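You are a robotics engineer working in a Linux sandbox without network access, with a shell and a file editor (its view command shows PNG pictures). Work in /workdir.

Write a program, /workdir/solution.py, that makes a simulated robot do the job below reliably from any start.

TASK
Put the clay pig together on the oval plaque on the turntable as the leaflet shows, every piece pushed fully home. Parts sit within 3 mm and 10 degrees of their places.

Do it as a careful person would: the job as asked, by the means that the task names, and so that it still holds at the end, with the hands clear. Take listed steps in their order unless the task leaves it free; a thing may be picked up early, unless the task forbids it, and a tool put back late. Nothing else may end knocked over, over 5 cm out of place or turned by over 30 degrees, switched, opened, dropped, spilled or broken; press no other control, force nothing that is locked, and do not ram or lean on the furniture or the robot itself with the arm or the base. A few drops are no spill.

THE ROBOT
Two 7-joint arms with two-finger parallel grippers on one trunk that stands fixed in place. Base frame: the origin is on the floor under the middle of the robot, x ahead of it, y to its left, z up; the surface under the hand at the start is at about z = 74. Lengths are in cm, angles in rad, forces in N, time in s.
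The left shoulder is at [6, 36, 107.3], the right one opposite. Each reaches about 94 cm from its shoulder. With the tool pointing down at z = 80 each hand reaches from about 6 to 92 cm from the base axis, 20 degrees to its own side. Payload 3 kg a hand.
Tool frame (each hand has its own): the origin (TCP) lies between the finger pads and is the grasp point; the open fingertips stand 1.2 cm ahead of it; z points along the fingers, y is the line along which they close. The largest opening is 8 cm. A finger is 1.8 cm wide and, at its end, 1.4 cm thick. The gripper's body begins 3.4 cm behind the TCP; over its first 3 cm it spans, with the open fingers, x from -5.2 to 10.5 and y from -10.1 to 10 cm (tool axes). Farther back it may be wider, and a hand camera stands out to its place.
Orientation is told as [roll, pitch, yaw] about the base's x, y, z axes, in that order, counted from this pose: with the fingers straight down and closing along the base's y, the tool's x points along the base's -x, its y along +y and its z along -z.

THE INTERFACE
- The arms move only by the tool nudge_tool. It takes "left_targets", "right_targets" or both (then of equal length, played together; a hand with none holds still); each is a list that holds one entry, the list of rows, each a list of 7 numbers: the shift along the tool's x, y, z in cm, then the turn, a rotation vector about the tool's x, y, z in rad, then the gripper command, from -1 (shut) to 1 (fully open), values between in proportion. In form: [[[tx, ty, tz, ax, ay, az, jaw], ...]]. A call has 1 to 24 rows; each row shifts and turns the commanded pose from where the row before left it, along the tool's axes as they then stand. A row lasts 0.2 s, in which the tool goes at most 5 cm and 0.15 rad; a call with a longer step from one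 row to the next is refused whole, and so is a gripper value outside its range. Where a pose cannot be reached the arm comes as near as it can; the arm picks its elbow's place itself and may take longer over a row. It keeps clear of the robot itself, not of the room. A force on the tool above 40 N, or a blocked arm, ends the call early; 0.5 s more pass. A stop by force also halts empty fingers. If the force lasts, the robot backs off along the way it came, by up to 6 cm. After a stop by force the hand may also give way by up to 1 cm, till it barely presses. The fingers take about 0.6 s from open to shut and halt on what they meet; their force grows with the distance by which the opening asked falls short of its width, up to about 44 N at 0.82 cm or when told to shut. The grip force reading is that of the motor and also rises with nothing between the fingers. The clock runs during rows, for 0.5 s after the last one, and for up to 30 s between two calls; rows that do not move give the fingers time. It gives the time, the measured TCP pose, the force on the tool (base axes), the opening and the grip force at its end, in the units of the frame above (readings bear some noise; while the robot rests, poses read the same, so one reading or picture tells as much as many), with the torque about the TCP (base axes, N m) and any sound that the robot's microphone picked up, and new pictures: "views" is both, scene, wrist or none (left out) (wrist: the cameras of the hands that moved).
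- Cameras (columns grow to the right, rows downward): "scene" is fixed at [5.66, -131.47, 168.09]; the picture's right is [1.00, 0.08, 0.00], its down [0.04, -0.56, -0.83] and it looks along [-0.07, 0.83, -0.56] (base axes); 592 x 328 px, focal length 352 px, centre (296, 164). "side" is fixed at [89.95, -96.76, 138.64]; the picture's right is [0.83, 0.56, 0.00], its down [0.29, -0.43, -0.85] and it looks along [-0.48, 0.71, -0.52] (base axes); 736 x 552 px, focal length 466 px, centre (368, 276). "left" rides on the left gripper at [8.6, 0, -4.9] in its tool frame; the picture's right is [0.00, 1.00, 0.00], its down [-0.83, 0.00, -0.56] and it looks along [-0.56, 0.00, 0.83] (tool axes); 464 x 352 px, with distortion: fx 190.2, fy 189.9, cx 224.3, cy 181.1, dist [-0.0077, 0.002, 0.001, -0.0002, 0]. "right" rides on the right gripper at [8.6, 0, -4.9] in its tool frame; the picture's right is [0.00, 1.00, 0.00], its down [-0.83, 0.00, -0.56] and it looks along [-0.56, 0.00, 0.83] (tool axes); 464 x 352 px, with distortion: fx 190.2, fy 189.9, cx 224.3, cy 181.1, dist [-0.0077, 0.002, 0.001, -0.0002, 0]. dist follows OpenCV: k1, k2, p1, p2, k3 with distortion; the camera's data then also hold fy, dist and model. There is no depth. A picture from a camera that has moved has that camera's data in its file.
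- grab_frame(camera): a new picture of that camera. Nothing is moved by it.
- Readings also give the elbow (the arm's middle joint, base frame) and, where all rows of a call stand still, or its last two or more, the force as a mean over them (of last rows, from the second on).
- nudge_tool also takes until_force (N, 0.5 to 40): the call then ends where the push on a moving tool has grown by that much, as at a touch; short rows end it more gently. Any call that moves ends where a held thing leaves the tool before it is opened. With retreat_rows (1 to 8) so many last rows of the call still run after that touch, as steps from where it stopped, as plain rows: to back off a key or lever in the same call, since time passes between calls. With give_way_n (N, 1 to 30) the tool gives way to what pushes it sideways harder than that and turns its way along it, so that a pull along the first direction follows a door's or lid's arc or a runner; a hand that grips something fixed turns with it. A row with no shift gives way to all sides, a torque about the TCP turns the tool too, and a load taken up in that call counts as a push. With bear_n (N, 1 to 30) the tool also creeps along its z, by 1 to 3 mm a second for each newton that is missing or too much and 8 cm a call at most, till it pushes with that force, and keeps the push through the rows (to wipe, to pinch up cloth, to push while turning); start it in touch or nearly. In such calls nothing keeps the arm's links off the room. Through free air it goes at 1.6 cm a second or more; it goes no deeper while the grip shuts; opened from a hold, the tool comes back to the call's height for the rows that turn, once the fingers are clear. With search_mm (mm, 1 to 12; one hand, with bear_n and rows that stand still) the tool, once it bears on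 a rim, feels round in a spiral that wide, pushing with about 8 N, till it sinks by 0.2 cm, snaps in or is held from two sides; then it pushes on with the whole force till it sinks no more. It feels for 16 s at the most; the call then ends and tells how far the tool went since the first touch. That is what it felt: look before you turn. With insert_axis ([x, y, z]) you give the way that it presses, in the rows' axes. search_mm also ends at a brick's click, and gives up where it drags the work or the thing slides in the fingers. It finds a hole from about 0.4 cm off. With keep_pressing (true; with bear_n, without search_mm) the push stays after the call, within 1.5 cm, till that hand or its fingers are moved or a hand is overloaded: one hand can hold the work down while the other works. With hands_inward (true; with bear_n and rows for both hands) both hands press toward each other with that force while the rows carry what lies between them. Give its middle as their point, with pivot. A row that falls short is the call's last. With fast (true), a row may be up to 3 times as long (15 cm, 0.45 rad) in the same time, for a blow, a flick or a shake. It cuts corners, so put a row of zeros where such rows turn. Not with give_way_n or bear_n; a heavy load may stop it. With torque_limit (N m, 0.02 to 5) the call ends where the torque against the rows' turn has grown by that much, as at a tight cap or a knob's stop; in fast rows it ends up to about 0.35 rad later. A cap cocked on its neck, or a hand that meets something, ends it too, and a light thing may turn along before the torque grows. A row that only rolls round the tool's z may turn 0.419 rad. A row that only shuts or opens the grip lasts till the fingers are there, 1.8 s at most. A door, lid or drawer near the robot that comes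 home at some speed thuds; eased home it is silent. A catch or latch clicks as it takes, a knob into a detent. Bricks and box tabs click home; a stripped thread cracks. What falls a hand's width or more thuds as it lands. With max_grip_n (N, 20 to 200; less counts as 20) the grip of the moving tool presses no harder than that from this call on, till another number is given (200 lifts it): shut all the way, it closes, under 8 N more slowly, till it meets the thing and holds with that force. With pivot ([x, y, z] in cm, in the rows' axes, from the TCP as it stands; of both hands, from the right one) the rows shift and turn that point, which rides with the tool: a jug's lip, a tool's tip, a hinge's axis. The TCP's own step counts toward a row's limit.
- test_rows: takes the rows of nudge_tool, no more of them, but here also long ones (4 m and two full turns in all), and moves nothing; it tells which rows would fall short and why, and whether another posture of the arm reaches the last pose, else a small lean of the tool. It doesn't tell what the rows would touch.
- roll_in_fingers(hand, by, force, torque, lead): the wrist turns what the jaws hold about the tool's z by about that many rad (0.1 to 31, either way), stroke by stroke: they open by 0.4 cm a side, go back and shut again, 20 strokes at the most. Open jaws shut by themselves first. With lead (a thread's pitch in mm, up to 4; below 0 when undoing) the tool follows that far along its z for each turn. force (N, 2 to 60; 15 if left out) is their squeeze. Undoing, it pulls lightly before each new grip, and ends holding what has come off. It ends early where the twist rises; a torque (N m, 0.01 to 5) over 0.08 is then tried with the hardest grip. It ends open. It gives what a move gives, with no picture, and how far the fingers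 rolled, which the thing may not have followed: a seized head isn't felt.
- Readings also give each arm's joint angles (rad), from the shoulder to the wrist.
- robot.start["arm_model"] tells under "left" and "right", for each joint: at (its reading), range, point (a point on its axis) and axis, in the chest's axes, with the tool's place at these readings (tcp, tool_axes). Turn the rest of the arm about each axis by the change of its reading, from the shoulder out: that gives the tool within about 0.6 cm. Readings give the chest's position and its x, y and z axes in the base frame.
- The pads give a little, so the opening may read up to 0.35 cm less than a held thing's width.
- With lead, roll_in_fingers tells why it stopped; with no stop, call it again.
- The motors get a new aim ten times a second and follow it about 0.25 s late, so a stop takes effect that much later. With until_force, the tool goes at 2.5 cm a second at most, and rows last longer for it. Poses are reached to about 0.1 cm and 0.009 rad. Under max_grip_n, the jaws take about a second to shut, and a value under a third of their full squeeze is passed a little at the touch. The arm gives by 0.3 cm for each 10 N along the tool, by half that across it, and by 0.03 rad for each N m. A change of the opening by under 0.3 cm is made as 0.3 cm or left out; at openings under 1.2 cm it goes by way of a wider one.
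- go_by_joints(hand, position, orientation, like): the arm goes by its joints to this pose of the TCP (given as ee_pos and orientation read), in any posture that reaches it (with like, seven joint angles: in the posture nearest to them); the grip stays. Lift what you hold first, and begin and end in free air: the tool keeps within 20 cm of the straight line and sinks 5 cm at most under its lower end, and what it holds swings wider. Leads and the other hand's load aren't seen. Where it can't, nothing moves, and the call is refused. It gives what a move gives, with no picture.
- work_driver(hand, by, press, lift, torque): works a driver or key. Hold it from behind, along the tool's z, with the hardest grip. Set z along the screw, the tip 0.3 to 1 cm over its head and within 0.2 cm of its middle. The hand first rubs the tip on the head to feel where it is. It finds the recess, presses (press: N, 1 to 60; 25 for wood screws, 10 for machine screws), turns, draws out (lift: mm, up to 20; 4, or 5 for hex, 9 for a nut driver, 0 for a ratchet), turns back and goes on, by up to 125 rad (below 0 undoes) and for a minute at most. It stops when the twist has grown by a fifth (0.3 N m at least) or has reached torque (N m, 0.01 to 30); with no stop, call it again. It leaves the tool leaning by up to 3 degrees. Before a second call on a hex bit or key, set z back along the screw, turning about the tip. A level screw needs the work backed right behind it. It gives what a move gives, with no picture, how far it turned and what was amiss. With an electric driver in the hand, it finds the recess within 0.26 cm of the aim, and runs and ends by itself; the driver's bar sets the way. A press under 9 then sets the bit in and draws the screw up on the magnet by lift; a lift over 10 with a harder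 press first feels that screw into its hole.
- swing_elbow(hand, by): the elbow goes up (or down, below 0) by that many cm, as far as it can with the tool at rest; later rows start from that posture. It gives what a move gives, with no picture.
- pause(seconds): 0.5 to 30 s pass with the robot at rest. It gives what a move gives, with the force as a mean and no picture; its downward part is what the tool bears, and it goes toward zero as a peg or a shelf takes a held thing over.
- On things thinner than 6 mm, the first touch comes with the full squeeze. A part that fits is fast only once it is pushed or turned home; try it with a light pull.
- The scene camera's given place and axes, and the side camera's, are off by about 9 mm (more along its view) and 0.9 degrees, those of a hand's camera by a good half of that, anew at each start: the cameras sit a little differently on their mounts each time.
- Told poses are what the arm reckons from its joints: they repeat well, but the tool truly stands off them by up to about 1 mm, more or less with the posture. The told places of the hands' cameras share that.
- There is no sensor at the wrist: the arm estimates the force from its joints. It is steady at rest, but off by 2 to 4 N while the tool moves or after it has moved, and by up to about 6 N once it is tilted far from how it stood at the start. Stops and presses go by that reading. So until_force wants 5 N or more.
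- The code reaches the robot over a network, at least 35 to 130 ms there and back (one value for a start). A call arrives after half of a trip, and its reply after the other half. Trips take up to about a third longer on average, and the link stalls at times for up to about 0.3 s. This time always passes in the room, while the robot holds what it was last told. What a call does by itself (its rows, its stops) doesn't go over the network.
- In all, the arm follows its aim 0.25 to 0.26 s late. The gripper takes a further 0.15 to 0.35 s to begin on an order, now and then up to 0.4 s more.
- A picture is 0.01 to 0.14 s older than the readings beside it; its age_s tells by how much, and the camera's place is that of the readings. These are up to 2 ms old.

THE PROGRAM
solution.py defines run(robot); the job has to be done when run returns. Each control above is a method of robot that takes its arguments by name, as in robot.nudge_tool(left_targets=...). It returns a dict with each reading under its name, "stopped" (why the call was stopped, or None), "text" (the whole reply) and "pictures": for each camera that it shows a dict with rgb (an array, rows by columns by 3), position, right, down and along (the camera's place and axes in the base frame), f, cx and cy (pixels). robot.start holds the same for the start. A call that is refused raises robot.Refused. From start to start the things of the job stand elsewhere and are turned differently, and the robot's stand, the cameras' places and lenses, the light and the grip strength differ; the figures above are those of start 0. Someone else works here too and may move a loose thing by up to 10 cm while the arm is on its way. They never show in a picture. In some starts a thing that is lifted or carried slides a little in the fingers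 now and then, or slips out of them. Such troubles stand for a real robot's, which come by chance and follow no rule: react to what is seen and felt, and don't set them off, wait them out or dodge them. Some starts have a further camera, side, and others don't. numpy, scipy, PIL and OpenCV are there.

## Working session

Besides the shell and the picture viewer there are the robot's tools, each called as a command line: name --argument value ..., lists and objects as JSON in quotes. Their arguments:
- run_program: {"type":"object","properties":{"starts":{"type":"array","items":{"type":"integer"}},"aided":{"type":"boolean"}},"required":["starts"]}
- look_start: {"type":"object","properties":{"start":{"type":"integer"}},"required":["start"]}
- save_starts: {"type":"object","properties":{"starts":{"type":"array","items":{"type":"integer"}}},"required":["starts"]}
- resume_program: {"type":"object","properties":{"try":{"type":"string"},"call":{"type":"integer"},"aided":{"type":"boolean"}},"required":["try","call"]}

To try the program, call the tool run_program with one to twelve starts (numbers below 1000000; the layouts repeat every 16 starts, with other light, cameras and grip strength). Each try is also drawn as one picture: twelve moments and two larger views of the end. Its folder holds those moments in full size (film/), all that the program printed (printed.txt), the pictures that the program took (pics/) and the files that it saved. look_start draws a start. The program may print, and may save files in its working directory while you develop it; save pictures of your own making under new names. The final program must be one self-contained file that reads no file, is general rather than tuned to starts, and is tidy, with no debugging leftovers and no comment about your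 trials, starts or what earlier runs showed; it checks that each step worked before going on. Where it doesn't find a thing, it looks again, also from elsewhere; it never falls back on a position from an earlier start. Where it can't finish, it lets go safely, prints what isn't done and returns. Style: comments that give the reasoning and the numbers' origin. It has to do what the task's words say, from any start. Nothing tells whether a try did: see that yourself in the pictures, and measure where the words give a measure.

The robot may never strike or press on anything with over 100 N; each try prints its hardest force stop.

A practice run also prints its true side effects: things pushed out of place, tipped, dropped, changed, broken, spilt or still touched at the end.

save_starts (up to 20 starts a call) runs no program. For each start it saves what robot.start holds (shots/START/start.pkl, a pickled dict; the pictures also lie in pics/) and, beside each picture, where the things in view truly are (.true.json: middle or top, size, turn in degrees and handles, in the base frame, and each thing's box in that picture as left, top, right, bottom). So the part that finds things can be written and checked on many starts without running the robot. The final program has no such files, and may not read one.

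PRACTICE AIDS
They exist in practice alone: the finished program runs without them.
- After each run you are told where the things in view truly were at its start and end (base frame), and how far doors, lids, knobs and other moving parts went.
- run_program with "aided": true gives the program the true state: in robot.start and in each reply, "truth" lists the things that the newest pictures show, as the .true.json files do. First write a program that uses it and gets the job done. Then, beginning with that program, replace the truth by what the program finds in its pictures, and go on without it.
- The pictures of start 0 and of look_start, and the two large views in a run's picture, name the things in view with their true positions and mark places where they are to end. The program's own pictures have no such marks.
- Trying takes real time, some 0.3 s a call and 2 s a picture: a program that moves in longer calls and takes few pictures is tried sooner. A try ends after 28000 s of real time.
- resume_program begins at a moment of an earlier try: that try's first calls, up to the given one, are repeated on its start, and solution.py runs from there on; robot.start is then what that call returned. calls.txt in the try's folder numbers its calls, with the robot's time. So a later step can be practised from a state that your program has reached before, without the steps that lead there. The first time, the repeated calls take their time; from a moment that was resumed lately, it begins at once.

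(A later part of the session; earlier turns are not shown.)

```bash
cd /workdir && cat dev/z_trace.py dev/e11.py lg build_x; ./build_x e11
```

```text
def P(*a): print(*a)
def rv(T): return np.degrees(turn_vector(T[:3,:3])).round(0)
def truths(job): return [true_thing(t) for t in job.rig.robot.truth if t['name'] in NAMES]
def err(job,thing):
    c=[t for t in truths(job) if t.kind==thing.kind]
    if not c: return ''
    t=min(c,key=lambda t:np.linalg.norm(middle(t)-middle(thing)))
    return f'[err {thing.kind} {((middle(thing)-middle(t))*10).round(1)} {np.degrees(angle_between(t.T[:3,2],thing.T[:3,2])):.0f}d' +(f' x{np.degrees(angle_between(t.T[:3,0],thing.T[:3,0])):.0f}' if KINDS.get(thing.kind) is None or KINDS[thing.kind].turns else '')+']'
def trace(cls,name,pre=None,post=None):
    f=getattr(cls,name) if cls else globals()[name]
    def g(*a,**k):
        if pre: pre(*a,**k)
        c=time.process_time();r=f(*a,**k)
        if post: post(r,time.process_time()-c,*a,**k)
        return r
    if cls: setattr(cls,name,g)
    else: globals()[name]=g
def pdesc(p):
    if not p: return None
    el=lambda T:f"el{np.degrees(np.arcsin(-T[2,2])):.0f}/az{np.degrees(np.arctan2(T[1,2],T[0,2])):.0f}/cam{np.degrees(np.arctan2(T[1,0],T[0,0])):.0f}"
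    if isinstance(p,Reach): return f'{el(p.T)} c{p.cost:.1f}'
    return f"{p.hand} {p.part.kind} c{p.cost:.1f} w{p.width:.1f} op{p.pick.opening:.1f} pick {pdesc(p.pick)} seat {pdesc(p.seat)}"
def freeze(job):
    room,rig=job.room,job.rig;th=lambda t:t and (t.kind,t.T)
    return dict(f=[th(t) for t in room.furniture()+[room.plaque]],centre=room.centre,built=[th(t) for t in room.built],loose=[th(t) for t in room.loose],insp=[t in job.inspected for t in room.loose],
        mounts=job.eyes.mounts,bal=job.eyes.balances,aim=rig.aim,opening=rig.opening,load={h:th(t) for h,t in rig.load.items()},pic=rig.robot.npic)
def thaw(job,S):
    th=lambda t:t and thing_at(*t);rig=job.rig
    room=job.room=rig.room=Room(*map(th,S['f']));room.centre=S['centre'];room.built=list(map(th,S['built']));room.loose=list(map(th,S['loose']))
    job.regrip=False;job.inspected=[t for t,i in zip(room.loose,S['insp']) if i];job.eyes.mounts=S['mounts'];job.eyes.balances=S['bal'];rig.aim=S['aim'];rig.opening=S['opening'];rig.load={h:th(t) for h,t in S['load'].items()}
def snap(job,tag):
    n=job.rig.robot.n
    if job.rig.robot.tape: pickle.dump((n,tag,freeze(job)),job.states);job.states.flush()
def load_state(run,n):
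    with open(f'/workdir/runs/{run}/states.pkl','rb') as f:
        while True:
            m,tag,S=pickle.load(f)
            if m==n: return S
def install():
    def adv(j,i): snap(j,'advance');P(f'== step {i} {STEPS[i][0]} call {j.rig.robot.n} t {j.rig.read["t"]:.0f}')
    trace(Job,'advance',adv)
    for n in('inspect','search','push_turntable','lay_down','make_room'): trace(Job,n,lambda j,*a,n=n:P('--',n,[getattr(x,'kind',x) for x in a if isinstance(x,(Thing,np.ndarray,str,int))]))
    trace(Job,'confirm',None,lambda r,c,j,p,v:P('   confirm',p.kind,middle(p),p.T[:3,2],err(j,p)))
    trace(Job,'find_parts',None,lambda r,c,j,*a:P(f'-- parts {c:.0f}s missing',j.missing(),' '.join(f'{t.kind[:3]}{middle(t)[:2].round(0)}t{np.degrees(np.arccos(t.T[2,2])):.0f}' for t in j.room.loose)))
    trace(Job,'gauge_load',lambda j,*a:snap(j,'load'),lambda r,c,j,h,*a:P(f'   load {j.rig.load[h].T[:3,3]} {j.rig.load[h].T[:3,2]}',err(j,j.held(h))))
    trace(Job,'gauge',lambda j,*a:snap(j,'gauge'),lambda r,c,j,h,i,w,d:P(f'   OFF {(r[1][:3,3]*10).round(1)} {rv(r[1])} {c:.1f}s n{len(w)} pig {np.array(j.pig_share)}',err(j,j.host(i)),true_off(j,j.held(h),i)))
    trace(Job,'let_go',lambda j,*a:snap(j,'let_go'),lambda r,c,j,h,i,*a:P(f'   CHECK {np.array(j.check[0])} {(j.check[1][:3,3]*10).round(1)} {rv(j.check[1])}',true_off(j,j.room.built[-1],i)))
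    trace(None,'refit',None,lambda r,c,t,v,*a,**k:P(f'   refit {t.kind} {r[0]:.2f} {r[1]:.0f} v{len(v)} {c:.1f}s'))
    trace(None,'read_tokens',None,lambda r,c,*a:P('   tokens',r))
    for n in('plan_move','plan_seat','plan_shift'): trace(None,n,None,lambda r,c,*a,n=n,**k:P(f'   {n} {c:.1f}s',pdesc(r)))
    trace(None,'plan_slide',None,lambda r,c,*a:P(f'   plan_slide {c:.1f}s',r))
def true_off(j,part,i):
    "offset of the part's box middle from where it belongs, in the seat's frame; and tilt's difference"
    raw=[t for t in j.rig.robot.truth if t['name'] in NAMES];a=[t for t in raw if NAMES[t['name']]==part.kind];b=[true_thing(t) for t in raw if NAMES[t['name']]==STEPS[i][1]]
    if not a or not b: return ''
    t=min(a,key=lambda t:np.linalg.norm(np.array(t['centre'])-middle(part)));G=b[0].T@STEPS[i][2];zc=t['size'][2]/2-(1.2 if part.kind in('arm','ear','snout','tail','hat') else 0)
    return f"TRUE {((place(inverse(G),t['centre'])-zc*EZ)*10).round(1)} {t['tilt']-np.degrees(np.arccos(np.clip(G[2,2],-1,1))):.0f}d"
def start_job(robot):
    sys.stdout=Tee();install();job=Job(Rig(Wrap(robot)));job.states=open('states.pkl','wb');return job
def run(robot):
    import traceback
    job=start_job(robot)
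    try: job.work()
    except Exception: P(traceback.format_exc())
    P('END',len(job.room.built),job.rig.read['t'],time.process_time())
#!/usr/bin/env python3
# lg RUN [from_call [to_call]] [-v] : compact log
import sys,re,glob
a=[x for x in sys.argv[1:] if x[0]!='-'];v='-v' in sys.argv;d=glob.glob(f'/workdir/runs/*{a[0]}')[-1];lo=int(a[1]) if len(a)>1 else 0;hi=int(a[2]) if len(a)>2 else 1e9
n=0;out='';sq=lambda s:re.sub(r'\s+',' ',s).replace('[ ','[').replace(' ]',']').replace('. ',' ').replace('.]',']').strip()
for l in open(d+'/log.txt'):
    if l[0]=='#': n=int(l[1:].split()[0])
    if not lo<=n<=hi: continue
    s=sq(re.sub(r'\|? ?hardest press of base.*','',l))
    if v: print(s[:210]);continue
    if l[0]=='#':
        m=re.search(r' g[\d.-]+/[\d.-]+ (.+)',s)
        if m and not m[1].startswith('age'): out+=f' !#{n} {m[1][:60]}!'
    elif l.startswith('=='): w=s.split();out+=f'\n{w[3]}@{w[5]}:'
    elif s.startswith('refit'): out+=' '+s.split()[2][1:]
    elif s.startswith('OFF'):
        m=re.match(r'OFF (\[.*?\]) (\[.*?\]) \S+ (n\d)',s);t=re.search(r'TRUE (.*)',s);r=lambda x:re.sub(r'-?\d+\.?\d*',lambda k:str(round(float(k[0]))),x)
        out+=f" {m[3]}{r(m[1])}{r(m[2])}"+(f"T{r(t[1])}" if t else '')
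    elif s.startswith('CHECK'): out+=' '+s
    elif s.startswith('-- parts'): out+=' parts '+re.search(r'missing (\[.*?\])',s)[1]
    elif s.startswith('--'): out+=' '+s.split()[1]
    elif s.startswith('plan_'): w=s.split();out+=f" {w[0][5:]}:{'-' if w[2]=='None' else w[2][0]+w[4] if w[0]!='plan_seat' and len(w)>4 else w[-1]}"
    elif s.startswith(('Step','END','Trace','File','The ','Not')) or 'Error' in s: out+=f' <{s[:110]}>'
print(out)
#!/bin/bash
cd /workdir; cat src/[a-w]_*.py dev/y_base.py dev/z_trace.py dev/$1.py > solution.py
```

run_program --starts '[1,2,3,6,7,9]' --aided true

```text
start 1: the program ran to its end; ended at 352 s after 253 calls; force stops 0; side effects: none; picture: runs/017_start1/film.png
truly, at the start (base frame, cm): clay arm middle [38.2, -18.0, 76.0], turned 19.0 degrees; clay arm middle [37.9, -29.8, 76.0], turned -118.0 degrees; curly clay tail middle [66.0, -35.6, 75.6], turned 40.0 degrees; clay pig body middle [62.1, 13.0, 77.6], turned -90.0 degrees; clay collar middle [41.4, 19.0, 75.4], turned 174.0 degrees; clay snout middle [43.8, -26.4, 76.2], turned 65.0 degrees; pointed clay hat middle [66.3, -27.9, 76.9], turned 149.0 degrees; clay ear middle [55.5, -51.2, 75.5], turned 56.0 degrees; clay ear middle [67.2, -32.0, 75.5], turned -85.0 degrees; clay pig head middle [62.1, 24.0, 77.2], turned -90.0 degrees; clay trotter middle [50.6, 18.6, 75.9], turned -37.0 degrees; clay trotter middle [36.0, 9.1, 75.1], turned -150.0 degrees; clay apple middle [56.1, 28.5, 76.1], turned 143.0 degrees; oval clay plaque middle [55.1, -10.0, 85.9], turned -90.0 degrees; figure turntable plate middle [55.1, -10.0, 80.3], turned to 0.0 degrees (shut 0.0, open 360.0); figure turntable middle [55.1, -10.0, 77.1], turned -90.0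 degrees
truly, at the end (base frame, cm): clay arm middle [38.2, -18.0, 76.0], turned 19.0 degrees; clay arm middle [37.9, -29.8, 76.0], turned -118.0 degrees; curly clay tail middle [66.0, -35.6, 75.6], turned 40.0 degrees; clay pig body middle [56.3, -10.0, 85.0], turned -87.0 degrees; clay collar middle [41.4, 19.0, 75.4], turned 174.0 degrees; clay snout middle [43.8, -26.4, 76.2], turned 65.0 degrees; pointed clay hat middle [66.3, -27.9, 76.9], turned 149.0 degrees; clay ear middle [55.5, -51.2, 75.5], turned 56.0 degrees; clay ear middle [67.2, -32.0, 75.5], turned -85.0 degrees; clay pig head middle [62.1, 24.0, 77.2], turned -90.0 degrees; clay trotter middle [51.6, -12.9, 83.3], turned -88.0 degrees; clay trotter middle [51.3, -7.6, 83.3], turned -92.0 degrees; clay apple middle [55.4, -15.8, 83.5], turned 80.0 degrees; oval clay plaque middle [55.1, -10.1, 85.9], turned -87.0 degrees; figure turntable plate middle [55.1, -10.0, 80.3], turned to 2.9 degrees (shut 0.0, open 360.0); figure turntable middle [55.1, -10.0, 77.1], turned -90.0 degrees
truly, parts that move: figure turntable plate turns from 0 (shut) to 360 (open) degrees: 0 at the start, -1 to 3 on the way, 2.9 at the end

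start 2: the program ran to its end; ended at 912 s after 717 calls; force stops 0; side effects: none; picture: runs/017_start2/film.png
truly, at the start (base frame, cm): clay arm middle [72.7, -40.6, 75.7], turned -25.0 degrees; clay arm middle [48.0, -47.8, 75.7], turned -158.0 degrees; curly clay tail middle [44.8, -44.5, 75.6], turned -175.0 degrees; clay pig body middle [67.1, 13.0, 77.6], turned -90.0 degrees; clay collar middle [56.3, 27.9, 75.4], turned -29.0 degrees; clay snout middle [52.9, -53.3, 76.2], turned -116.0 degrees; pointed clay hat middle [70.2, -44.8, 76.9], turned 39.0 degrees; clay ear middle [49.1, -33.6, 75.5], turned 16.0 degrees; clay ear middle [47.7, -43.5, 75.5], turned -86.0 degrees; clay pig head middle [67.1, 24.0, 77.2], turned -90.0 degrees; clay trotter middle [80.4, 16.8, 75.0], turned -1.0 degrees; clay trotter middle [74.5, 6.1, 75.9], turned -65.0 degrees; clay apple middle [51.2, 7.3, 76.1], turned 84.0 degrees; dowel block middle [59.1, -38.0, 75.8], turned -90.0 degrees; oval clay plaque middle [60.1, -10.0, 85.9], turned -90.0 degrees; figure turntable plate middle [60.1, -10.0, 80.3], turned to 0.0 degrees (shut 0.0, open 360.0)
truly, at the end (base frame, cm): clay arm middle [57.5, -12.3, 86.1], turned -45.0 degrees; clay arm middle [57.9, -7.6, 86.1], turned -119.0 degrees; curly clay tail middle [63.0, -10.3, 84.4], turned 77.0 degrees; clay pig body middle [59.9, -10.1, 85.0], turned -94.0 degrees; clay collar middle [59.9, -10.1, 88.3], turned -15.0 degrees; clay snout middle [57.4, -9.9, 91.0], turned -95.0 degrees; pointed clay hat middle [69.2, -47.2, 75.8], turned -64.0 degrees; clay ear middle [49.6, -33.6, 75.5], turned 17.0 degrees; clay ear middle [59.0, -42.0, 77.3], turned 67.0 degrees; clay pig head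 middle [60.0, -10.1, 91.2], turned -95.0 degrees; clay trotter middle [55.3, -7.1, 83.3], turned -96.0 degrees; clay trotter middle [55.0, -12.3, 83.3], turned -98.0 degrees; clay apple middle [58.4, -15.7, 83.5], turned 167.0 degrees; oval clay plaque middle [58.8, -10.0, 85.9], turned -94.0 degrees; figure turntable plate middle [60.4, -9.9, 80.3], turned to -7.5 degrees (shut 0.0, open 360.0); figure turntable middle [60.4, -9.9, 77.1], turned -90.0 degrees
truly, parts that move: figure turntable plate turns from 0 (shut) to 360 (open) degrees: 0 at the start, -7.6 to 3 on the way, -7.5 at the end

start 3: the program ran to its end; ended at 876 s after 704 calls; force stops 0; side effects: none; picture: runs/017_start3/film.png
truly, at the start (base frame, cm): clay arm middle [60.9, -50.3, 75.7], turned 77.0 degrees; clay arm middle [62.5, -27.0, 75.7], turned -61.0 degrees; curly clay tail middle [68.1, -49.9, 75.6], turned 161.0 degrees; clay pig body middle [67.1, 13.0, 77.6], turned -90.0 degrees; clay collar middle [52.5, 28.9, 75.4], turned -89.0 degrees; clay snout middle [56.2, -52.4, 76.2], turned 110.0 degrees; pointed clay hat middle [47.7, -25.9, 76.9], turned 38.0 degrees; clay ear middle [73.3, -27.4, 75.5], turned 13.0 degrees; clay ear middle [47.0, -33.3, 75.5], turned -83.0 degrees; clay pig head middle [67.1, 24.0, 77.2], turned -90.0 degrees; clay trotter middle [76.5, 20.6, 75.9], turned -24.0 degrees; clay trotter middle [82.1, 5.0, 75.2], turned 115.0 degrees; clay apple middle [50.8, 7.3, 76.1], turned 6.0 degrees; oval clay plaque middle [60.1, -10.0, 85.9], turned -90.0 degrees; figure turntable plate middle [60.1, -10.0, 80.3], turned to 0.0 degrees (shut 0.0, open 360.0); dowel block middle [59.1, -38.0, 75.8], turned -90.0 degrees
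truly, at the end (base frame, cm): clay arm middle [43.3, -37.0, 80.9], turned -100.0 degrees; clay arm middle [47.2, -34.5, 82.0], turned 163.0 degrees; curly clay tail middle [48.8, -40.7, 80.6], turned 26.0 degrees; clay pig body middle [46.6, -37.6, 80.7], turned -147.0 degrees; clay collar middle [45.7, -37.6, 83.9], turned 163.0 degrees; clay snout middle [56.2, -52.4, 76.2], turned 110.0 degrees; pointed clay hat middle [47.7, -25.9, 76.9], turned 38.0 degrees; clay ear middle [73.3, -27.4, 75.5], turned 13.0 degrees; clay ear middle [45.7, -33.4, 75.6], turned -83.0 degrees; clay pig head middle [67.1, 24.0, 77.2], turned -90.0 degrees; clay trotter middle [42.8, -34.5, 77.9], turned -156.0 degrees; clay trotter middle [47.3, -32.2, 79.1], turned -154.0 degrees; clay apple middle [41.6, -39.1, 77.8], turned 24.0 degrees; oval clay plaque middle [45.9, -36.6, 81.4], turned -153.0 degrees; dowel block middle [56.3, -37.9, 75.8], turned -90.0 degrees; figure turntable plate middle [60.0, -10.0, 80.3], turned to 49.8 degrees (shut 0.0, open 360.0)
truly, parts that move: figure turntable plate turns from 0 (shut) to 360 (open) degrees: 0 at the start, -1.8 to 49.8 on the way, 49.8 at the end

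start 6: the program ran to its end; ended at 909 s after 810 calls; force stops 0; side effects: none; picture: runs/017_start6/film.png
truly, at the start (base frame, cm): clay arm middle [77.7, -24.5, 75.7], turned -74.0 degrees; clay arm middle [71.0, -48.5, 75.7], turned -155.0 degrees; curly clay tail middle [48.9, -22.3, 75.6], turned 23.0 degrees; clay pig body middle [72.1, 18.0, 77.6], turned -90.0 degrees; clay collar middle [49.4, 18.0, 75.4], turned 58.0 degrees; clay snout middle [68.7, -22.6, 76.2], turned -30.0 degrees; pointed clay hat middle [77.9, -37.3, 76.9], turned -14.0 degrees; clay ear middle [64.9, -48.6, 75.5], turned 15.0 degrees; clay ear middle [53.4, -37.1, 75.5], turned 58.0 degrees; clay pig head middle [72.1, 29.0, 77.2], turned -90.0 degrees; clay trotter middle [62.1, 20.2, 75.9], turned -37.0 degrees; clay trotter middle [50.0, 26.2, 75.9], turned -55.0 degrees; clay apple middle [49.7, 32.2, 76.1], turned -108.0 degrees; oval clay plaque middle [65.1, -5.0, 85.9], turned -90.0 degrees; figure turntable plate middle [65.1, -5.0, 80.3], turned to -0.0 degrees (shut 0.0, open 360.0); figure turntable middle [65.1, -5.0, 77.1], turned -90.0 degrees
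truly, at the end (base frame, cm): clay arm middle [63.9, -2.8, 86.1], turned -141.0 degrees; clay arm middle [63.1, -7.5, 86.1], turned -50.0 degrees; curly clay tail middle [68.7, -6.0, 84.4], turned 88.0 degrees; clay pig body middle [65.7, -5.5, 85.0], turned -99.0 degrees; clay collar middle [65.8, -5.4, 88.3], turned 34.0 degrees; clay snout middle [63.2, -5.0, 91.0], turned 81.0 degrees; pointed clay hat middle [65.7, -5.5, 94.4], turned 18.0 degrees; clay ear middle [65.3, -8.1, 93.0], turned 79.0 degrees; clay ear middle [66.2, -2.8, 93.0], turned 81.0 degrees; clay pig head middle [65.8, -5.5, 91.2], turned -100.0 degrees; clay trotter middle [60.6, -7.2, 83.3], turned -101.0 degrees; clay trotter middle [61.4, -2.1, 83.3], turned -104.0 degrees; clay apple middle [63.7, -10.9, 83.5], turned 119.0 degrees; dowel block middle [64.4, -32.9, 75.8], turned -90.0 degrees
truly, parts that move: figure turntable plate turns from 0 (shut) to 360 (open) degrees: -0 at the start, -12.7 to 10.8 on the way, -10.3 at the end

start 7: the program ran to its end; ended at 147 s after 107 calls; force stops 0; side effects: none; picture: runs/017_start7/film.png
truly, at the start (base frame, cm): clay arm middle [49.3, -15.7, 75.7], turned 2.0 degrees; clay arm middle [49.5, -34.8, 75.7], turned -104.0 degrees; clay pig body middle [67.1, 28.0, 77.6], turned -90.0 degrees; clay collar middle [75.0, 27.1, 75.4], turned -24.0 degrees; clay snout middle [63.9, -10.0, 76.2], turned 56.0 degrees; pointed clay hat middle [58.8, -13.4, 76.9], turned 176.0 degrees; clay ear middle [70.7, -20.1, 75.5], turned -45.0 degrees; clay ear middle [69.0, -16.1, 75.5], turned -179.0 degrees; clay pig head middle [67.1, 39.0, 77.2], turned -90.0 degrees; clay trotter middle [45.9, 19.4, 75.9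], turned 84.0 degrees; clay trotter middle [54.4, 45.4, 75.9], turned -126.0 degrees; clay apple middle [73.4, 16.4, 76.1], turned 9.0 degrees; oval clay plaque middle [60.1, 5.0, 85.9], turned -90.0 degrees; figure turntable plate middle [60.1, 5.0, 80.3], turned to -0.0 degrees (shut 0.0, open 360.0); figure turntable middle [60.1, 5.0, 77.1], turned -90.0 degrees; figure ware board middle [60.1, 5.0, 74.4], turned -90.0 degrees
truly, at the end (base frame, cm): clay arm middle [49.3, -15.7, 75.7], turned 2.0 degrees; clay arm middle [49.5, -34.8, 75.7], turned -105.0 degrees; curly clay tail middle [49.2, -24.1, 75.6], turned -34.0 degrees; clay pig body middle [61.4, 4.9, 85.0], turned -90.0 degrees; clay collar middle [75.0, 27.1, 75.4], turned -24.0 degrees; clay snout middle [63.9, -10.0, 76.2], turned 56.0 degrees; pointed clay hat middle [58.8, -13.4, 76.9], turned 176.0 degrees; clay ear middle [70.7, -20.1, 75.5], turned -45.0 degrees; clay pig head middle [67.1, 39.0, 77.2], turned -90.0 degrees; clay trotter middle [45.9, 19.4, 75.9], turned 84.0 degrees; clay trotter middle [54.4, 45.4, 75.9], turned -126.0 degrees; clay apple middle [73.4, 16.4, 76.1], turned 9.0 degrees; oval clay plaque middle [60.2, 4.9, 85.9], turned -90.0 degrees; figure turntable plate middle [60.1, 5.0, 80.3], turned to 0.3 degrees (shut 0.0, open 360.0); figure turntable middle [60.1, 5.0, 77.1], turned -90.0 degrees; figure ware board middle [60.1, 5.0, 74.4], turned -90.0 degrees
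truly, parts that move: figure turntable plate turns from 0 (shut) to 360 (open) degrees: -0 at the start, -0 to 0.3 on the way, 0.3 at the end

start 9: the program ran to its end; ended at 1434 s after 1073 calls; force stops 0; side effects: none; picture: runs/017_start9/film.png
truly, at the start (base frame, cm): clay arm middle [46.2, -42.0, 75.7], turned -178.0 degrees; clay arm middle [74.8, -33.6, 75.7], turned 156.0 degrees; curly clay tail middle [42.7, -40.1, 75.7], turned -139.0 degrees; clay pig body middle [67.1, 13.0, 77.6], turned -90.0 degrees; clay collar middle [43.9, 21.4, 75.4], turned 159.0 degrees; clay snout middle [51.3, -50.8, 76.2], turned -92.0 degrees; pointed clay hat middle [69.4, -39.2, 76.9], turned 59.0 degrees; clay ear middle [59.0, -48.3, 75.5], turned 148.0 degrees; clay ear middle [53.3, -26.6, 75.5], turned -112.0 degrees; clay pig head middle [67.1, 24.0, 77.2], turned -90.0 degrees; clay trotter middle [75.2, 25.7, 75.9], turned -107.0 degrees; clay trotter middle [42.7, 8.9, 75.6], turned 96.0 degrees; clay apple middle [72.2, 2.4, 76.1], turned -13.0 degrees; oval clay plaque middle [60.1, -10.0, 85.9], turned -90.0 degrees; figure turntable plate middle [60.1, -10.0, 80.3], turned to 0.0 degrees (shut 0.0, open 360.0); dowel block middle [59.1, -38.0, 75.8], turned -90.0 degrees
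truly, at the end (base frame, cm): clay arm middle [60.2, -10.0, 86.1], turned -155.0 degrees; clay arm middle [57.1, -13.6, 86.1], turned -108.0 degrees; curly clay tail middle [64.2, -10.6, 83.0], turned 99.0 degrees; clay pig body middle [60.3, -13.3, 85.0], turned -131.0 degrees; clay collar middle [60.4, -13.3, 88.3], turned 105.0 degrees; clay snout middle [51.3, -50.8, 76.2], turned -92.0 degrees; pointed clay hat middle [69.4, -39.2, 76.9], turned 59.0 degrees; clay ear middle [59.0, -48.3, 75.5], turned 148.0 degrees; clay ear middle [53.3, -26.6, 75.5], turned -112.0 degrees; clay pig head middle [66.7, 19.8, 77.2], turned 105.0 degrees; clay trotter middle [55.0, -12.0, 83.3], turned -134.0 degrees; clay trotter middle [58.6, -8.1, 83.3], turned -133.0 degrees; clay apple middle [55.6, -16.7, 83.5], turned 138.0 degrees; dowel block middle [59.1, -38.0, 75.8], turned -90.0 degrees; oval clay plaque middle [59.5, -12.5, 85.9], turned -132.0 degrees; figure turntable plate middle [60.1, -10.0, 80.3], turned to -29.6 degrees (shut 0.0, open 360.0)
truly, parts that move: figure turntable plate turns from 0 (shut) to 360 (open) degrees: 0 at the start, -29.6 to 1.1 on the way, -29.6 at the end
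```

```bash
cd /workdir; ./lg 017_start1 | cut -c1-900; ./lg 017_start7 | cut -c1-700; ./lg 017_start6 | cut -c1-700
```

```text
 parts []
body@36: inspect .74 .74 move:lc4.1 .69 .60 .67
body@49: seat:c0.7 .61 .61 n2[0 -1 107][0 0 0]T[0 0 107] 1d .56 .56 n2[0 0 90][-1 0 0]T[1 0 90] 0d !#59 stopped in row 3 (left hand): the force on the tool changed ! .57 .56 n2[0 0 83][-1 0 0]T[1 0 83] 0d .56 .55 n2[0 0 94][-1 0 0]T[0 0 95] 0d .58 .57 n2[0 0 91][0 0 0]T[0 1 91] 1d .56 .56 n2[0 -1 80][0 0 0]T[1 -1 80] 1d .41 .43 n2[0 -1 0][-1 0 0]T[1 -1 1] 1d .41 CHECK [0.41 265] [0.2 0.4 0.2] [0 0 -0] TRUE [1 -0 0.3] 0d
apple@77: inspect .82 .82 move:lc3.0 .81 .52 .76
apple@90: seat:c0.9 .79 n2[0 0 32][1 -1 0]T[0 -1 33] 2d .80 n2[0 0 16][0 0 0]T[0 0 18] 2d .73 n2[0 0 5][0 0 0]T[0 0 7] 2d .74 n2[0 0 0][0 -1 0]T[0 0 1] 2d .86 CHECK [0.86 117] [-0.1 0.1 0.1] [1 1 0] TRUE [-0.4 0 0.8] 0d
trotter@112: inspect .82 .79 inspect .63 .58 .77 .77 move:lc5.1 move:- .75 .63 .74
trotter@136: seat:c1.0 .65 .75 .67 n2[0 1 33][-1 0 3]T[0 -1 33] 0d .68 n2[0 0 16][0 0 0]T[1 -2 16] 1d .48 .52 n2[0 1 6][0 0 1]T[0 0 6] 1d .64 .66 n2[0 1 0][0 0 0]T[0 -1 1] 1d .51 CHECK [0.51 90] [-0.1 0.3 -0.6] [-0 0 1] TRUE [-0.2 0.2 0.3] 0d
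trotter@157: move:- make_room shift:lc20.3 .73 .26 .33 lay_down .49 .78 search parts []
trotter@181: inspect .80 .73 move:- make_room shift:lc16.0 .82 .62 .70 lay_down .67 search parts []
trotter@204: inspect .84 .80 move:lc5.7 .74 .41 .50
trotter@222: seat:c1.2 .70 .71 n2[-1 0 33][-1 0 2]T[-1 -1 33] 0d .58 .65 n2[-1 1 16][0 0 0]T[0 -1 17] 1d .61 .68 n2[0 0 17][0 0 0]T[1 -2 17] 1d .53 .59 n2[0 1 6][0 0 -3]T[-1 0 6] 1d !#245 stopped in row 2 (left hand): the force on the tool changed ! .53 .59 n2[-1 2 0][0 0 -4]T[-1 0 1] 0d .54 CHECK [0.54 77] [-0.2 0.2 -0.2] [-1 0 -1] TRUE [-0.8 -0.4 0.3] 0d
arm@251: inspect <Step 5: there is no free way>
arm@251: inspect <Step 5: there is no free way>
arm@251: inspect <Step 5: there is no free way>
arm@251: inspect <Step 5: there is no free way>
arm@251: inspect <Step 5: there is no free way>
arm@251: inspect <Step 5: there is no free way>
arm@251: inspect <Step 5: there is no free way>
arm@251: inspect <Step 5: there is no free way>
arm@251: inspect <Step 5: there is no free way>
arm@251: inspect <Step 5: there is no free way>
arm@251: inspect <Step 5: there is no free way>
arm@251: inspect <Step 5: there is no free way> <Traceback (most recent call last):> <File "solution.py", line 2237, in run> <File "solution.py", line 2124, in work> <File "solution.py", line 955, in park> <File "solution.py", line 944, in go> <END 4 352.3 76.959552047>
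 parts []
body@35: inspect .47 .25 .25 <Step 1: the body is not where it was seen> search parts []
body@52: inspect .79 .79 move:lc2.2 .70 .24 .66
body@64: seat:c0.6 .52 .59 n2[0 0 106][0 0 -1]T[-1 0 107] 4d .57 .59 n2[1 -1 91][0 -2 0]T[0 0 91] 4d .60 .60 n2[1 0 91][0 -1 0]T[0 1 92] 2d .64 .64 n2[-1 0 91][0 0 0]T[-1 0 91] 1d .60 .60 n2[0 0 91][0 0 0]T[0 0 91] 1d .60 .59 n2[0 0 79][0 0 0]T[0 0 80] 1d .41 .43 n2[0 0 0][0 0 0]T[-1 -1 1] 1d .45 CHECK [0.45 256] [0.4 0.1 -0.3] [0 -0 -0] TRUE [0 -0 0.3] 0d
apple@94: inspect <Step 2: the robot refused a move: it found no way there; nothing moved>
apple@94: inspect <Step 2: the robot refused a move: it found no way there; nothing moved>
apple@94: inspect <Step 2: the robot refused a move: it found no way there; nothing moved>
apple@94: inspect <Step 2: the robot refused a move: it found no way there; nothing moved>
apple@94: inspect <Step 2: the robot refused a move: it found no way there; nothing moved>
apple@94: inspect <Step 2: the robot refused a move: it found no way there; nothing moved>
apple@94: inspect <Step 2: the robot refused a move: it found no way there; nothing moved>
apple@94: inspect <Step 2: the robot refused a move: it found no way there; nothing moved>
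apple@94: inspect <Step 2: the robot refused a move: it found no way there; nothing moved>
apple@94: inspect <Step 2: the robot refused a move: it found no way there; nothing moved>
apple@94: inspect <Step 2: the robot refused a move: it found no way there; nothing moved>
apple@94: inspect <Step 2: the robot refused a move: it found no way there; nothing moved> <Traceback (most recent call last):> <File "solution.py", line 2237, in run> <File "solution.py", line 2124, in work> <File "solution.py", line 955, in park> <File "solution.py", line 944, in go> <END 1 142.0 40.547226433>
 parts []
body@37: inspect .82 .82 move:lc4.0 .69 .32 .60
body@50: seat:c0.6 .60 .60 n2[0 0 107][-1 0 0]T[1 1 107] 1d .58 .59 n2[2 -1 91][0 0 0]T[1 0 91] 2d .59 .59 n2[0 -1 91][0 0 0]T[0 0 91] 2d .60 .60 n2[0 -2 79][0 0 1]T[-1 -1 80] 2d !#66 stopped in row 10 (left hand): the force on the tool changed! .55 .56 n2[0 -2 37][-1 -1 0]T[0 -1 37] 2d !#69 stopped in row 3 (left hand): the force on the tool changed ! .55 .55 n2[0 -2 35][-1 -1 1]T[0 0 35] 2d !#72 stopped in row 3 (left hand): the force on the tool changed ! .55 .54 n2[0 -2 34][-1 -1 1]T[0 0 34] 2d .60 .60 n2[0 -2 96][0 -1 1]T[0 -1 96] 2d .60 .61 n2[0 0 91][0 0 0]T[0 0 91] 2d .60 .60 n2[0 -2 80][0 0 0]T[-1 -1 80] 2d .47 .50 n2[0 -1 1][-1 0 1]T[0 -1 1] 1d .50 .50 n2[0 -1 0][-1 0 1]T[0 -1 1] 1
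apple@93: inspect .84 .84 move:lc3.0 .77 .36 .76
apple@105: seat:c1.0 .69 n2[1 0 33][1 1 0]T[0 -1 34] 5d .69 n2[0 0 17][1 0 0]T[0 0 18] 4d .60 .80 n2[-1 -1 6][2 2 0]T[0 -1 7] 4d .71 n2[-1 -1 1][2 2 0]T[0 -1 2] 4d .75 n2[-1 -1 1][2 2 0]T[0 -1 2] 4d .75 n2[0 0 1][2 2 0]T[0 0 2] 4d .86 CHECK [0.86 118] [-0.2 -0 0.3] [-0 1 0] TRUE [-0.4 0 0.8] 0d
trotter@132: inspect .82 .72 inspect .74 .68 move:lc5.0 move:lc5.0 .76 .46 .70
trotter@155: seat:c1.7 .57 .68 .59 n2[-1 2 31][1 0 -1]T[-1 -3 28] 2d .61 .75 n2[-1 0 16][0 0 0]T[0 -4 14] 1d .62 .72 n2[1 0 17][0 0 0]T[1 -4 14] 1d .62 .76 n2[-1 0 16][0 0 0]T[0 -4 14] 1d .60 .73 n2[1 0 17][0 0 0]T[2 -3 15] 1d !#176 stopped in row 3 (left hand): the force on the tool changed ! .63 .73 n2[0 0 16][0 0 -1]T[1 -4 13] 1d .66 n2[0 0 20][0 0 -1]T[1 -4 18] 1d .65 .74 n2[0 -1 17][0 0 0]T[0 -4 15] 1d .66 n2[0 1 17][0 0 0]T[0 -2 15] 1d .67 n2[-1 0 16][0 0 0]T[-1 -4 14] 1d .67 n2[0 -1 16][0 0 0]T[0 -3 14] 1d !#194 stopped in row 3 (left hand): the force on the tool changed ! .67 n2[0 -1 15][0 0 -2]T[0 -4 13] 1d .71 n2[-1 -1 20][0 0 -2]T[-1 -4 19] 1d .69 n2[0 2 17][0 0 0]T[0 -1 15] 1d .4
trotter@229: lay_down .70 !#235 stopped in row 5 (left hand): the force on the tool changed ! search parts []
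trotter@243: inspect .82 .79 move:lc5.0 move:lc5.3 .76 .45 .65
trotter@259: seat:c1.3 .68 .69 n2[0 -1 33][0 0 2]T[-1 -4 31] 0d .64 .60 n2[0 0 17][0 0 0]T[0 -3 16] 0d !#271 stopped in row 3 (left hand): the force on the tool changed ! .64 .64 n2[-1 0 14][0 0 -2]T[0 -4 13] 1d .67 n2[-2 -1 21][0 0 -2]T[-1 -4 20] 0d .68 n2[0 1 17][0 0 0]T[1 -2 16] 1d .66 n2[-1 0 17][0 0 0]T[0 -3 15] 1d !#283 stopped in row 3 (left hand): the force on the tool changed ! .66 n2[-1 0 14][0 0 -1]T[0 -3 13] 1d .68 n2[-1 -1 20][0 0 0]T[0 -4 19] 1d .65 n2[0 2 17][0 0 0]T[1 -1 16] 0d .50 .59 n2[-1 2 6][0 0 0]T[0 -1 5] 0d .54 .61 n2[-1 2 1][0 0 -1]T[0 0 0] 0d .55 .62 n2[-1 2 1][0 0 -2]T[-1 -1 0] 0d .55 .64 n2[-1 2 1][0 0 -2]T[-1 -1 0] 0d .49 CHECK [0.49 76] [-0.4 0.5 -0.2] [0 -0 -0]
trotter@307: move:lc5.9 .79 .60 .75
trotter@320: seat:c1.3 .60 .70 .60 n2[-1 0 33][-1 0 3]T[-1 -1 33] 1d .67 n2[-1 1 16][0 0 0]T[0 -1 16] 1d .66 n2[1 1 17][0 0 0]T[2 -2 18] 2d .67 n2[0 0 16][0 0 0]T[1 -2 16] 1d !#341 stopped in row 3 (left hand): the force on the tool changed ! .52 .55 n2[0 -1 13][0 0 0]T[1 -2 13] 1d .62 .67 n2[0 -1 20][0 0 0]T[1 -2 21] 1d .66 n2[0 0 17][0 0 0]T[1 -2 17] 2d .43 .53 n2[-2 1 5][0 0 -3]T[1 -1 6] 2d .35 .44 n2[-2 2 1][0 0 -3]T[1 -1 1] 2d .39 .47 n2[-2 2 1][0 0 -3]T[1 -1 1] 2d .41 .47 n2[-2 2 1][0 0 -3]T[1 -1 1] 2d .50 CHECK [0.5 81] [-0.2 0.1 -0.2] [-0 -1 -1] TRUE [0.8 -0.6 0.3] 0d
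arm@365: inspect .75 .75 inspect .68 .69 move:rc7.8 move:- .73 .66
arm@385: seat:c0.7 .72 n2[0 -2 32][0 1 0]T[2 0 32] -2d .69 n2[-1 1 16][0 0 0]T[-2 0 17] -2d .67 n2[0 0 16][0 0 0]T[0 0 16] -2d .51 .56 n2[-1 0 5][-1 -2 0]T[-1 0 6] -2d .41 .47 n2[-1 0 0][-1 -1 0]T[-1 0 1] 0d .53 CHECK [0.53 68] [-0.6 -1.5 1] [1 0 -0] TRUE [0.6 -1.9 0.8] 8d
arm@408: move:- make_room move:rc7.6 shift:rc4.6 .70 .47 .59 lay_down .70 search parts []
arm@427: inspect .71 .71 move:rc7.6 .48 .24 .63
arm@438: seat:c0.6 .67 n2[0 0 33][1 2 0]T[-1 -1 35] -2d .37 .46 n2[0 0 16][-1 0 0]T[0 -1 18] -2d .53 .54 n2[1 1 9][0 7 0]T[2 -1 10] -2d .59 .62 n2[-1 0 17][0 2 0]T[-2 -1 18] -2d .47 .57 n2[0 1 16][0 0 0]T[-1 0 17] -2d .45 .56 n2[0 -1 16][0 -1 0]T[-1 -2 18] -2d .19 .40 n2[2 -4 12][1 6 0]T[5 -7 12] -2d .66 n2[5 -5 19][3 12 0]T[6 -8 21] -2d .58 .63 n2[0 2 16][-1 0 0]T[0 0 16] -2d .45 .56 n2[1 2 6][-1 0 0]T[1 0 7] -2d .47 .53 n2[0 2 0][-1 1 0]T[0 1 0] -2d .40 CHECK [0.4 62] [-0.5 -0.7 2.2] [1 -0 -0] TRUE [-1.6 -0.1 0.4] 6d
collar@480: inspect .85 .85 move:lc5.6 .85 .63 .84
collar@495: seat:c0.5 .75 n2[1 0 52][0 0 0]T[0 2 51] 2d .84 n2[0 -1 36][0 0 0]T[0 0 36] 1d .82 n2[0 0 24][0 0 0]T[0 1 25] 1d .69 n2[1 0 1][-1 0 0]T[0 1 1] 1d .70 n2[1 0 1][-1 0 0]T[0 1 1] 1d .87 CHECK [0.87 130] [0.1 0.1 -0.1] [-0 1 0] TRUE [-0.3 1.1 0.2] 0d
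tail@519: inspect .34 .34 .56 .57 move:rc7.8 .57 .60 .66
tail@535: seat:c0.6 .63 .71 n2[-1 0 30][-1 -2 0]T[1 0 30] -5d .49 .56 n2[0 0 16][0 0 0]T[-1 0 17] -5d .27 .49 n2[0 -2 11][0 0 0]T[0 2 13] -5d .53 .58 n2[-1 -2 20][0 -1 0]T[0 3 21] -5d .58 .61 n2[1 0 16][0 1 0]T[-1 0 17] -4d .61 .62 n2[-1 0 16][-1 -1 0]T[0 0 16] -5d .61 .62 n2[0 0 17][0 1 0]T[0 0 17] -4d .33 .50 n2[-1 -1 10][0 0 0]T[-2 1 13] -5d .61 .62 n2[2 -3 22][0 2 0]T[-3 2 22] -4d .63 .65 n2[-1 2 17][0 0 0]T[0 -3 17] -5d .61 .65 n2[0 2 16][0 1 0]T[-1 -2 16] -4d .63 .63 n2[-1 2 17][0 -1 0]T[1 -2 18] -4d .61 .62 n2[0 2 16][0 0 0]T[0 -2 16] -4d .52 .60 n2[0 2 6][0 0 0]T[0 -3 7] -4d .33 .40 n2[0 1 0][0 0 0]T[0 -2 0] -4d .48 CHECK [0.48 64] [-0.4 1.8 -0] [-1 2 0] TRUE [0.2 -1.9 -0] -3d
head@588: inspect .79 .79 move:lc0.6 .81 .45 .68
head@600: seat:c0.2 .73 n2[1 0 40][0 0 0]T[0 1 40] 1d .74 n2[1 -1 25][0 0 0]T[0 0 25] 0d .74 n2[0 1 24][0 0 0]T[0 1 24] 0d .72 n2[0 0 13][0 0 0]T[0 1 13] 0d .71 n2[0 0 0][0 0 0]T[0 1 0] 0d .76 CHECK [0.76 256] [-0 -0.1 -0] [-0 0 -0] TRUE [0.2 1.3 0.1] 0d
snout@624: inspect .83 .83 move:rc5.6 .81 .82
snout@636: seat:c1.8 .74 n2[2 -1 34][-1 -1 0]T[-2 0 35] 0d .64 .68 n2[0 1 16][0 0 0]T[0 -1 17] -1d .68 n2[0 0 6][0 0 0]T[0 -2 6] -1d .66 n2[0 0 1][0 1 0]T[-1 -1 1] -1d .64 .66 n2[0 0 1][0 2 -1]T[0 -1 1] 0d .66 n2[0 0 1][0 2 -1]T[-1 -1 0] 1d .37 CHECK [0.37 61] [0 1.2 1.1] [-3 1 0] TRUE [-0.4 -1.6 0.9] 9d
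ear@663: inspect .74 .74 inspect .77 .81 move:- move:rc9.6 .75 .42 .67
ear@684: seat:c2.7 .57 .53 n2[1 3 32][-2 0 -1]T[-1 -1 31] 0d .04 .15 n2[0 -2 16][1 0 1]T[0 1 15] -1d .17 .18 n2[0 0 17][0 0 0]T[-1 -1 15] -1d .14 .25 n2[0 0 6][1 0 1]T[0 0 5] -1d .15 .27 n2[-1 0 1][-2 0 -1]T[0 -1 -1] -1d .13 .26 n2[-1 0 1][-2 0 -1]T[0 0 0] -1d .13 .26 n2[-1 0 1][-2 0 -2]T[0 -2 0] -1d .00 CHECK [0 0] [0.3 0.2 0.7] [-1 0 -0] TRUE [3 -0.7 0.3] 7d
ear@716: move:- make_room move:rc10.3 shift:rc6.2 .70 .40 .66 lay_down .64 .69 search parts []
ear@736: inspect .63 .64 .64 .64 move:rc10.4 .69 .71
ear@749: seat:c3.0 .64 .66 n2[-1 -2 32][1 -1 -1]T[1 0 31] 0d .45 .54 n2[0 1 16][-2 0 2]T[-1 -2 15] 1d .46 .57 n2[0 0 16][0 0 1]T[-1 -2 15] 1d .41 .43 n2[0 -1 5][0 0 0]T[-1 -1 4] 1d .30 .33 n2[1 0 1][0 0 1]T[-2 -1 0] 1d .36 CHECK [0.36 7] [-0.2 -1.4 0.4] [1 0 -1] TRUE [-2.9 -0.8 0.2] 8d
hat@772: inspect .86 .85 move:rc3.4 .77 .62 .77
hat@787: seat:c0.5 .79 n2[1 1 32][1 0 0]T[-1 0 32] 1d .75 n2[0 0 16][0 0 0]T[0 -1 16] 1d .72 n2[0 0 5][-1 0 0]T[0 0 5] 0d .74 n2[1 1 0][-1 0 0]T[0 -1 0] 1d .79 CHECK [0.79 78] [0.3 0 -0.5] [-1 1 0] TRUE [0.2 -1 -0.3] 0d <END 13 909.1 207.588147996>
```

```bash
cd /workdir && for s in 3 9 2; do ./lg 017_start$s | sed -E 's/ n[12]\[[^]]*\]\[[^]]*\]T\[[^]]*\] -?[0-9]+d/ */g; s/ \.[0-9][0-9]//g; s/stopped in row [0-9]+ \((.)[a-z]+ hand\): the force on the tool changed ?/F/g; s/CHECK \[([0-9.]+) ([0-9]+)\] \[[^]]*\] \[[^]]*\]/C\1/' | cut -c1-230; done
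```

```text
 parts []
body@35: inspect move:lc4.0 !#47 stopped in row 4 (left hand): the held thing left the tool; ! <Step 1: the body slipped out> search parts []
body@54: inspect move:lc4.1
body@66: seat:c1.0 * * * * C0.5 TRUE [0 -0 0.3] 0d
apple@85: inspect move:lc3.5
apple@100: seat:c1.0 * * * * * C0.85 TRUE [-0.4 0 0.8] 0d
trotter@126: inspect inspect move:lc6.4 move:-
trotter@150: seat:c1.2 * * * !#165 F! * * * C0.55 TRUE [-0.6 -0.4 0.3] 0d
trotter@177: move:- make_room move:- move:- move:lc7.8 shift:lc12.3 lay_down search parts []
trotter@199: inspect move:lc7.4 <Step 4: the grip on the trotter failed> search parts []
trotter@222: inspect move:lc10.7
trotter@238: seat:c3.1 * * * * !#255 F! * * * C0.25 TRUE [-0.2 -0.3 0.3] 0d
arm@267: inspect inspect move:rc8.4 move:-
arm@286: seat:c0.5 * * * * * * C0.54 TRUE [0.9 -1.9 1] 8d
arm@314: move:- make_room move:rc7.6 shift:rc7.9 <Step 6: the grip on the arm failed> search parts []
arm@330: inspect move:rc7.6
arm@345: seat:c0.5 * * * * C0.64 TRUE [-0.9 -1.8 0.9] 8d
collar@368: inspect move:lc5.7
collar@383: seat:c0.4 * * * * C0.87 TRUE [0.4 -0 0.2] 0d
tail@403: inspect move:rc10.1
tail@418: seat:c0.8 * * * * * * * * * * * * * * * * <Step 8: the tail does not go home>
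tail@470: lay_down search parts []
tail@482: inspect move:rc8.9
tail@495: seat:c0.7 * * * * * * * * * * * * * <Step 8: the tail does not go home>
tail@538: lay_down search parts []
tail@550: inspect move:rc9.4
tail@563: seat:c0.8 * * * * * * * * * * * * * * * * * * * * * * * * * * * * * * <Step 8: the tail does not go home>
tail@656: lay_down !#659 F! search parts []
tail@667: inspect <Step 8: the tail is not where it was seen> search parts []
tail@677: inspect <Step 8: the tail is not where it was seen> search parts []
tail@689: inspect <Step 8: the tail is not where it was seen> search parts [] <END 7 876.4 243.394831535>
 parts []
body@39: inspect move:lc4.0
body@54: seat:c0.7 * * * * C0.58 TRUE [0 -0 0.3] 0d
apple@73: inspect move:lc4.2 <Step 2: the apple is not where it was seen> search parts []
apple@94: inspect move:rc4.1
apple@108: seat:c0.8 * * * * C0.86 TRUE [-0.4 -1 0.8] 0d
trotter@131: inspect inspect move:lc5.2 move:-
trotter@156: seat:c1.0 * * * * * * C0.58 TRUE [-0.2 0.2 0.3] 0d
trotter@183: move:- make_room move:lc8.6 shift:lc14.0 lay_down !#202 F! search parts []
trotter@208: inspect move:- make_room shift:lc17.2 lay_down search parts []
trotter@234: inspect move:- make_room shift:lc21.4 lay_down search parts []
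trotter@259: inspect <Step 4: the trotter is not where it was seen> search parts []
trotter@276: inspect <Step 4: the trotter is not where it was seen> search parts []
trotter@298: inspect move:rc5.7
trotter@318: seat:c1.1 *
trotter@326: seat:- lay_down search parts []
trotter@339: inspect <Step 4: the trotter is not where it was seen> search parts []
trotter@353: inspect move:- make_room move:lc5.6 shift:lc10.1 lay_down search parts []
trotter@383: inspect move:lc5.6
trotter@397: seat:c1.6 * * * * * * C0.41 TRUE [-0.4 0.7 0.3] 0d
arm@427: inspect inspect move:- move:- make_room move:- move:- move:rc13.5 shift:rc4.3 lay_down search parts []
arm@458: inspect move:- move:rc10.6
arm@471: seat:c1.9 * * * * * * * C0.45 TRUE [0.1 -0.5 0] 6d
arm@502: move:- make_room move:rc7.5 shift:rc5.9 lay_down !#516 F! search parts []
arm@522: inspect move:rc7.5
arm@533: seat:c0.8 * * * * C0.28 TRUE [-0.1 -0.5 0] 6d
collar@555: inspect move:lc5.9
collar@568: seat:c0.4 * * * * C0.87 TRUE [-0.2 -0 0.2] 0d
tail@588: inspect move:rc3.6
tail@602: seat:c0.4 * * * * * * * * * * * * * * * * <Step 8: the tail does not go home>
tail@656: lay_down search parts []
tail@669: inspect <Step 8: the tail is not where it was seen> search parts []
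tail@682: inspect move:rc10.6
tail@694: seat:c0.8 * * * * * * * * * * * * C0.35 TRUE [-47.2 5.1 -23.9] 18d
head@741: inspect move:lc0.6
head@754: seat:c0.3 * * * * * !#775 F! * * * !#784 F! * * * * * * !#802 F! * * * * * !#817 F! * * <Step 9: the head does not go home>
head@822: lay_down search parts []
head@835: inspect move:lc0.6
head@850: seat:c0.3 * * * * * !#871 F! * * * !#880 F! * * * * * * !#898 F! * * <Step 9: the head does not go home>
head@903: lay_down search parts []
head@915: inspect move:lc0.7
head@931: seat:c0.3 * * !#945 F! * * * * * * * !#966 F! * * * !#975 F! * * <Step 9: the head does not go home>
head@980: lay_down search parts []
head@993: inspect move:lc0.7
head@1010: seat:c0.3 * * * * * !#1031 F! * * * * * * * * * <Step 9: the head does not go home>
head@1057: lay_down search parts [] <END 8 1434.3 262.390044616>
 parts []
body@40: inspect move:lc4.1
body@55: seat:c0.6 * * * * C0.62 TRUE [0 -0 0.3] 0d
apple@74: inspect move:lc3.4
apple@89: seat:c1.1 * * * * C0.81 TRUE [-0.4 1 0.8] 0d
trotter@112: inspect inspect move:- move:lc5.1
trotter@136: seat:c1.3 * * * * * !#157 F! * * * * * * * * * * * * * * * * C0.52 TRUE [0.8 0.2 0.3] 0d
trotter@208: move:- make_room shift:lc24.8 lay_down search parts []
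trotter@230: inspect move:- make_room shift:lc25.7 lay_down search parts []
trotter@258: inspect move:- make_room shift:lc25.1 lay_down search parts []
trotter@286: inspect move:- make_room shift:lc11.9 lay_down !#302 F! search parts []
trotter@308: inspect move:lc7.5
trotter@326: seat:c2.0 * * * * C0.39 TRUE [-0.1 0.1 0.3] 0d
arm@350: inspect inspect move:- move:rc9.3
arm@370: seat:c0.9 * * * * * * * C0.72 TRUE [1.5 -1.3 0.4] 6d
arm@403: move:- make_room shift:- shift:rc7.0 shift:rc6.3 lay_down search parts []
arm@425: move:- make_room move:rc7.6 shift:rc7.1 !#432 stopped in row 4 (right hand): the held thing left the tool;! <Step 6: the arm slipped out> search parts []
arm@439: inspect move:- make_room move:rc7.6 shift:rc7.9 <Step 6: the grip on the arm failed> search parts []
arm@457: inspect move:rc8.4
arm@468: seat:c0.7 * * !#480 F! * * * * * C0.74 TRUE [-1.7 -1.5 0.9] 6d
collar@498: inspect move:lc5.7
collar@513: seat:c0.4 * * * * * C0.86 TRUE [1 1 0.2] 0d
tail@538: inspect move:rc8.9
tail@554: seat:c0.4 * * * * * * * * * * * * * * * C0.33 TRUE [-0.2 -1.8 0.4] -3d
head@608: inspect move:lc0.6
head@621: seat:c0.3 * * * * C0.72 TRUE [0.2 0 0.1] 0d
snout@642: inspect <Step 10: the snout is not where it was seen> search parts []
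snout@655: inspect move:- make_room move:rc7.5 shift:rc9.3 lay_down search parts []
snout@677: inspect move:rc7.1
snout@693: seat:c1.0 * * * * C0.71 TRUE [0.3 -1.5 0.5] 9d
ear@717: inspect <Step 11: there is no free way>
ear@717: inspect <Step 11: there is no free way>
ear@717: inspect <Step 11: there is no free way>
ear@717: inspect <Step 11: there is no free way>
ear@717: inspect <Step 11: there is no free way>
ear@717: inspect <Step 11: there is no free way>
ear@717: inspect <Step 11: there is no free way>
ear@717: inspect <Step 11: there is no free way>
ear@717: inspect <Step 11: there is no free way>
ear@717: inspect <Step 11: there is no free way>
ear@717: inspect <Step 11: there is no free way>
ear@717: inspect <Step 11: there is no free way> <Traceback (most recent call last):> <File "solution.py", line 2237, in run> <File "solution.py", line 2124, in work> <File "solution.py", line 955, in park> <File "solution.py", li
```

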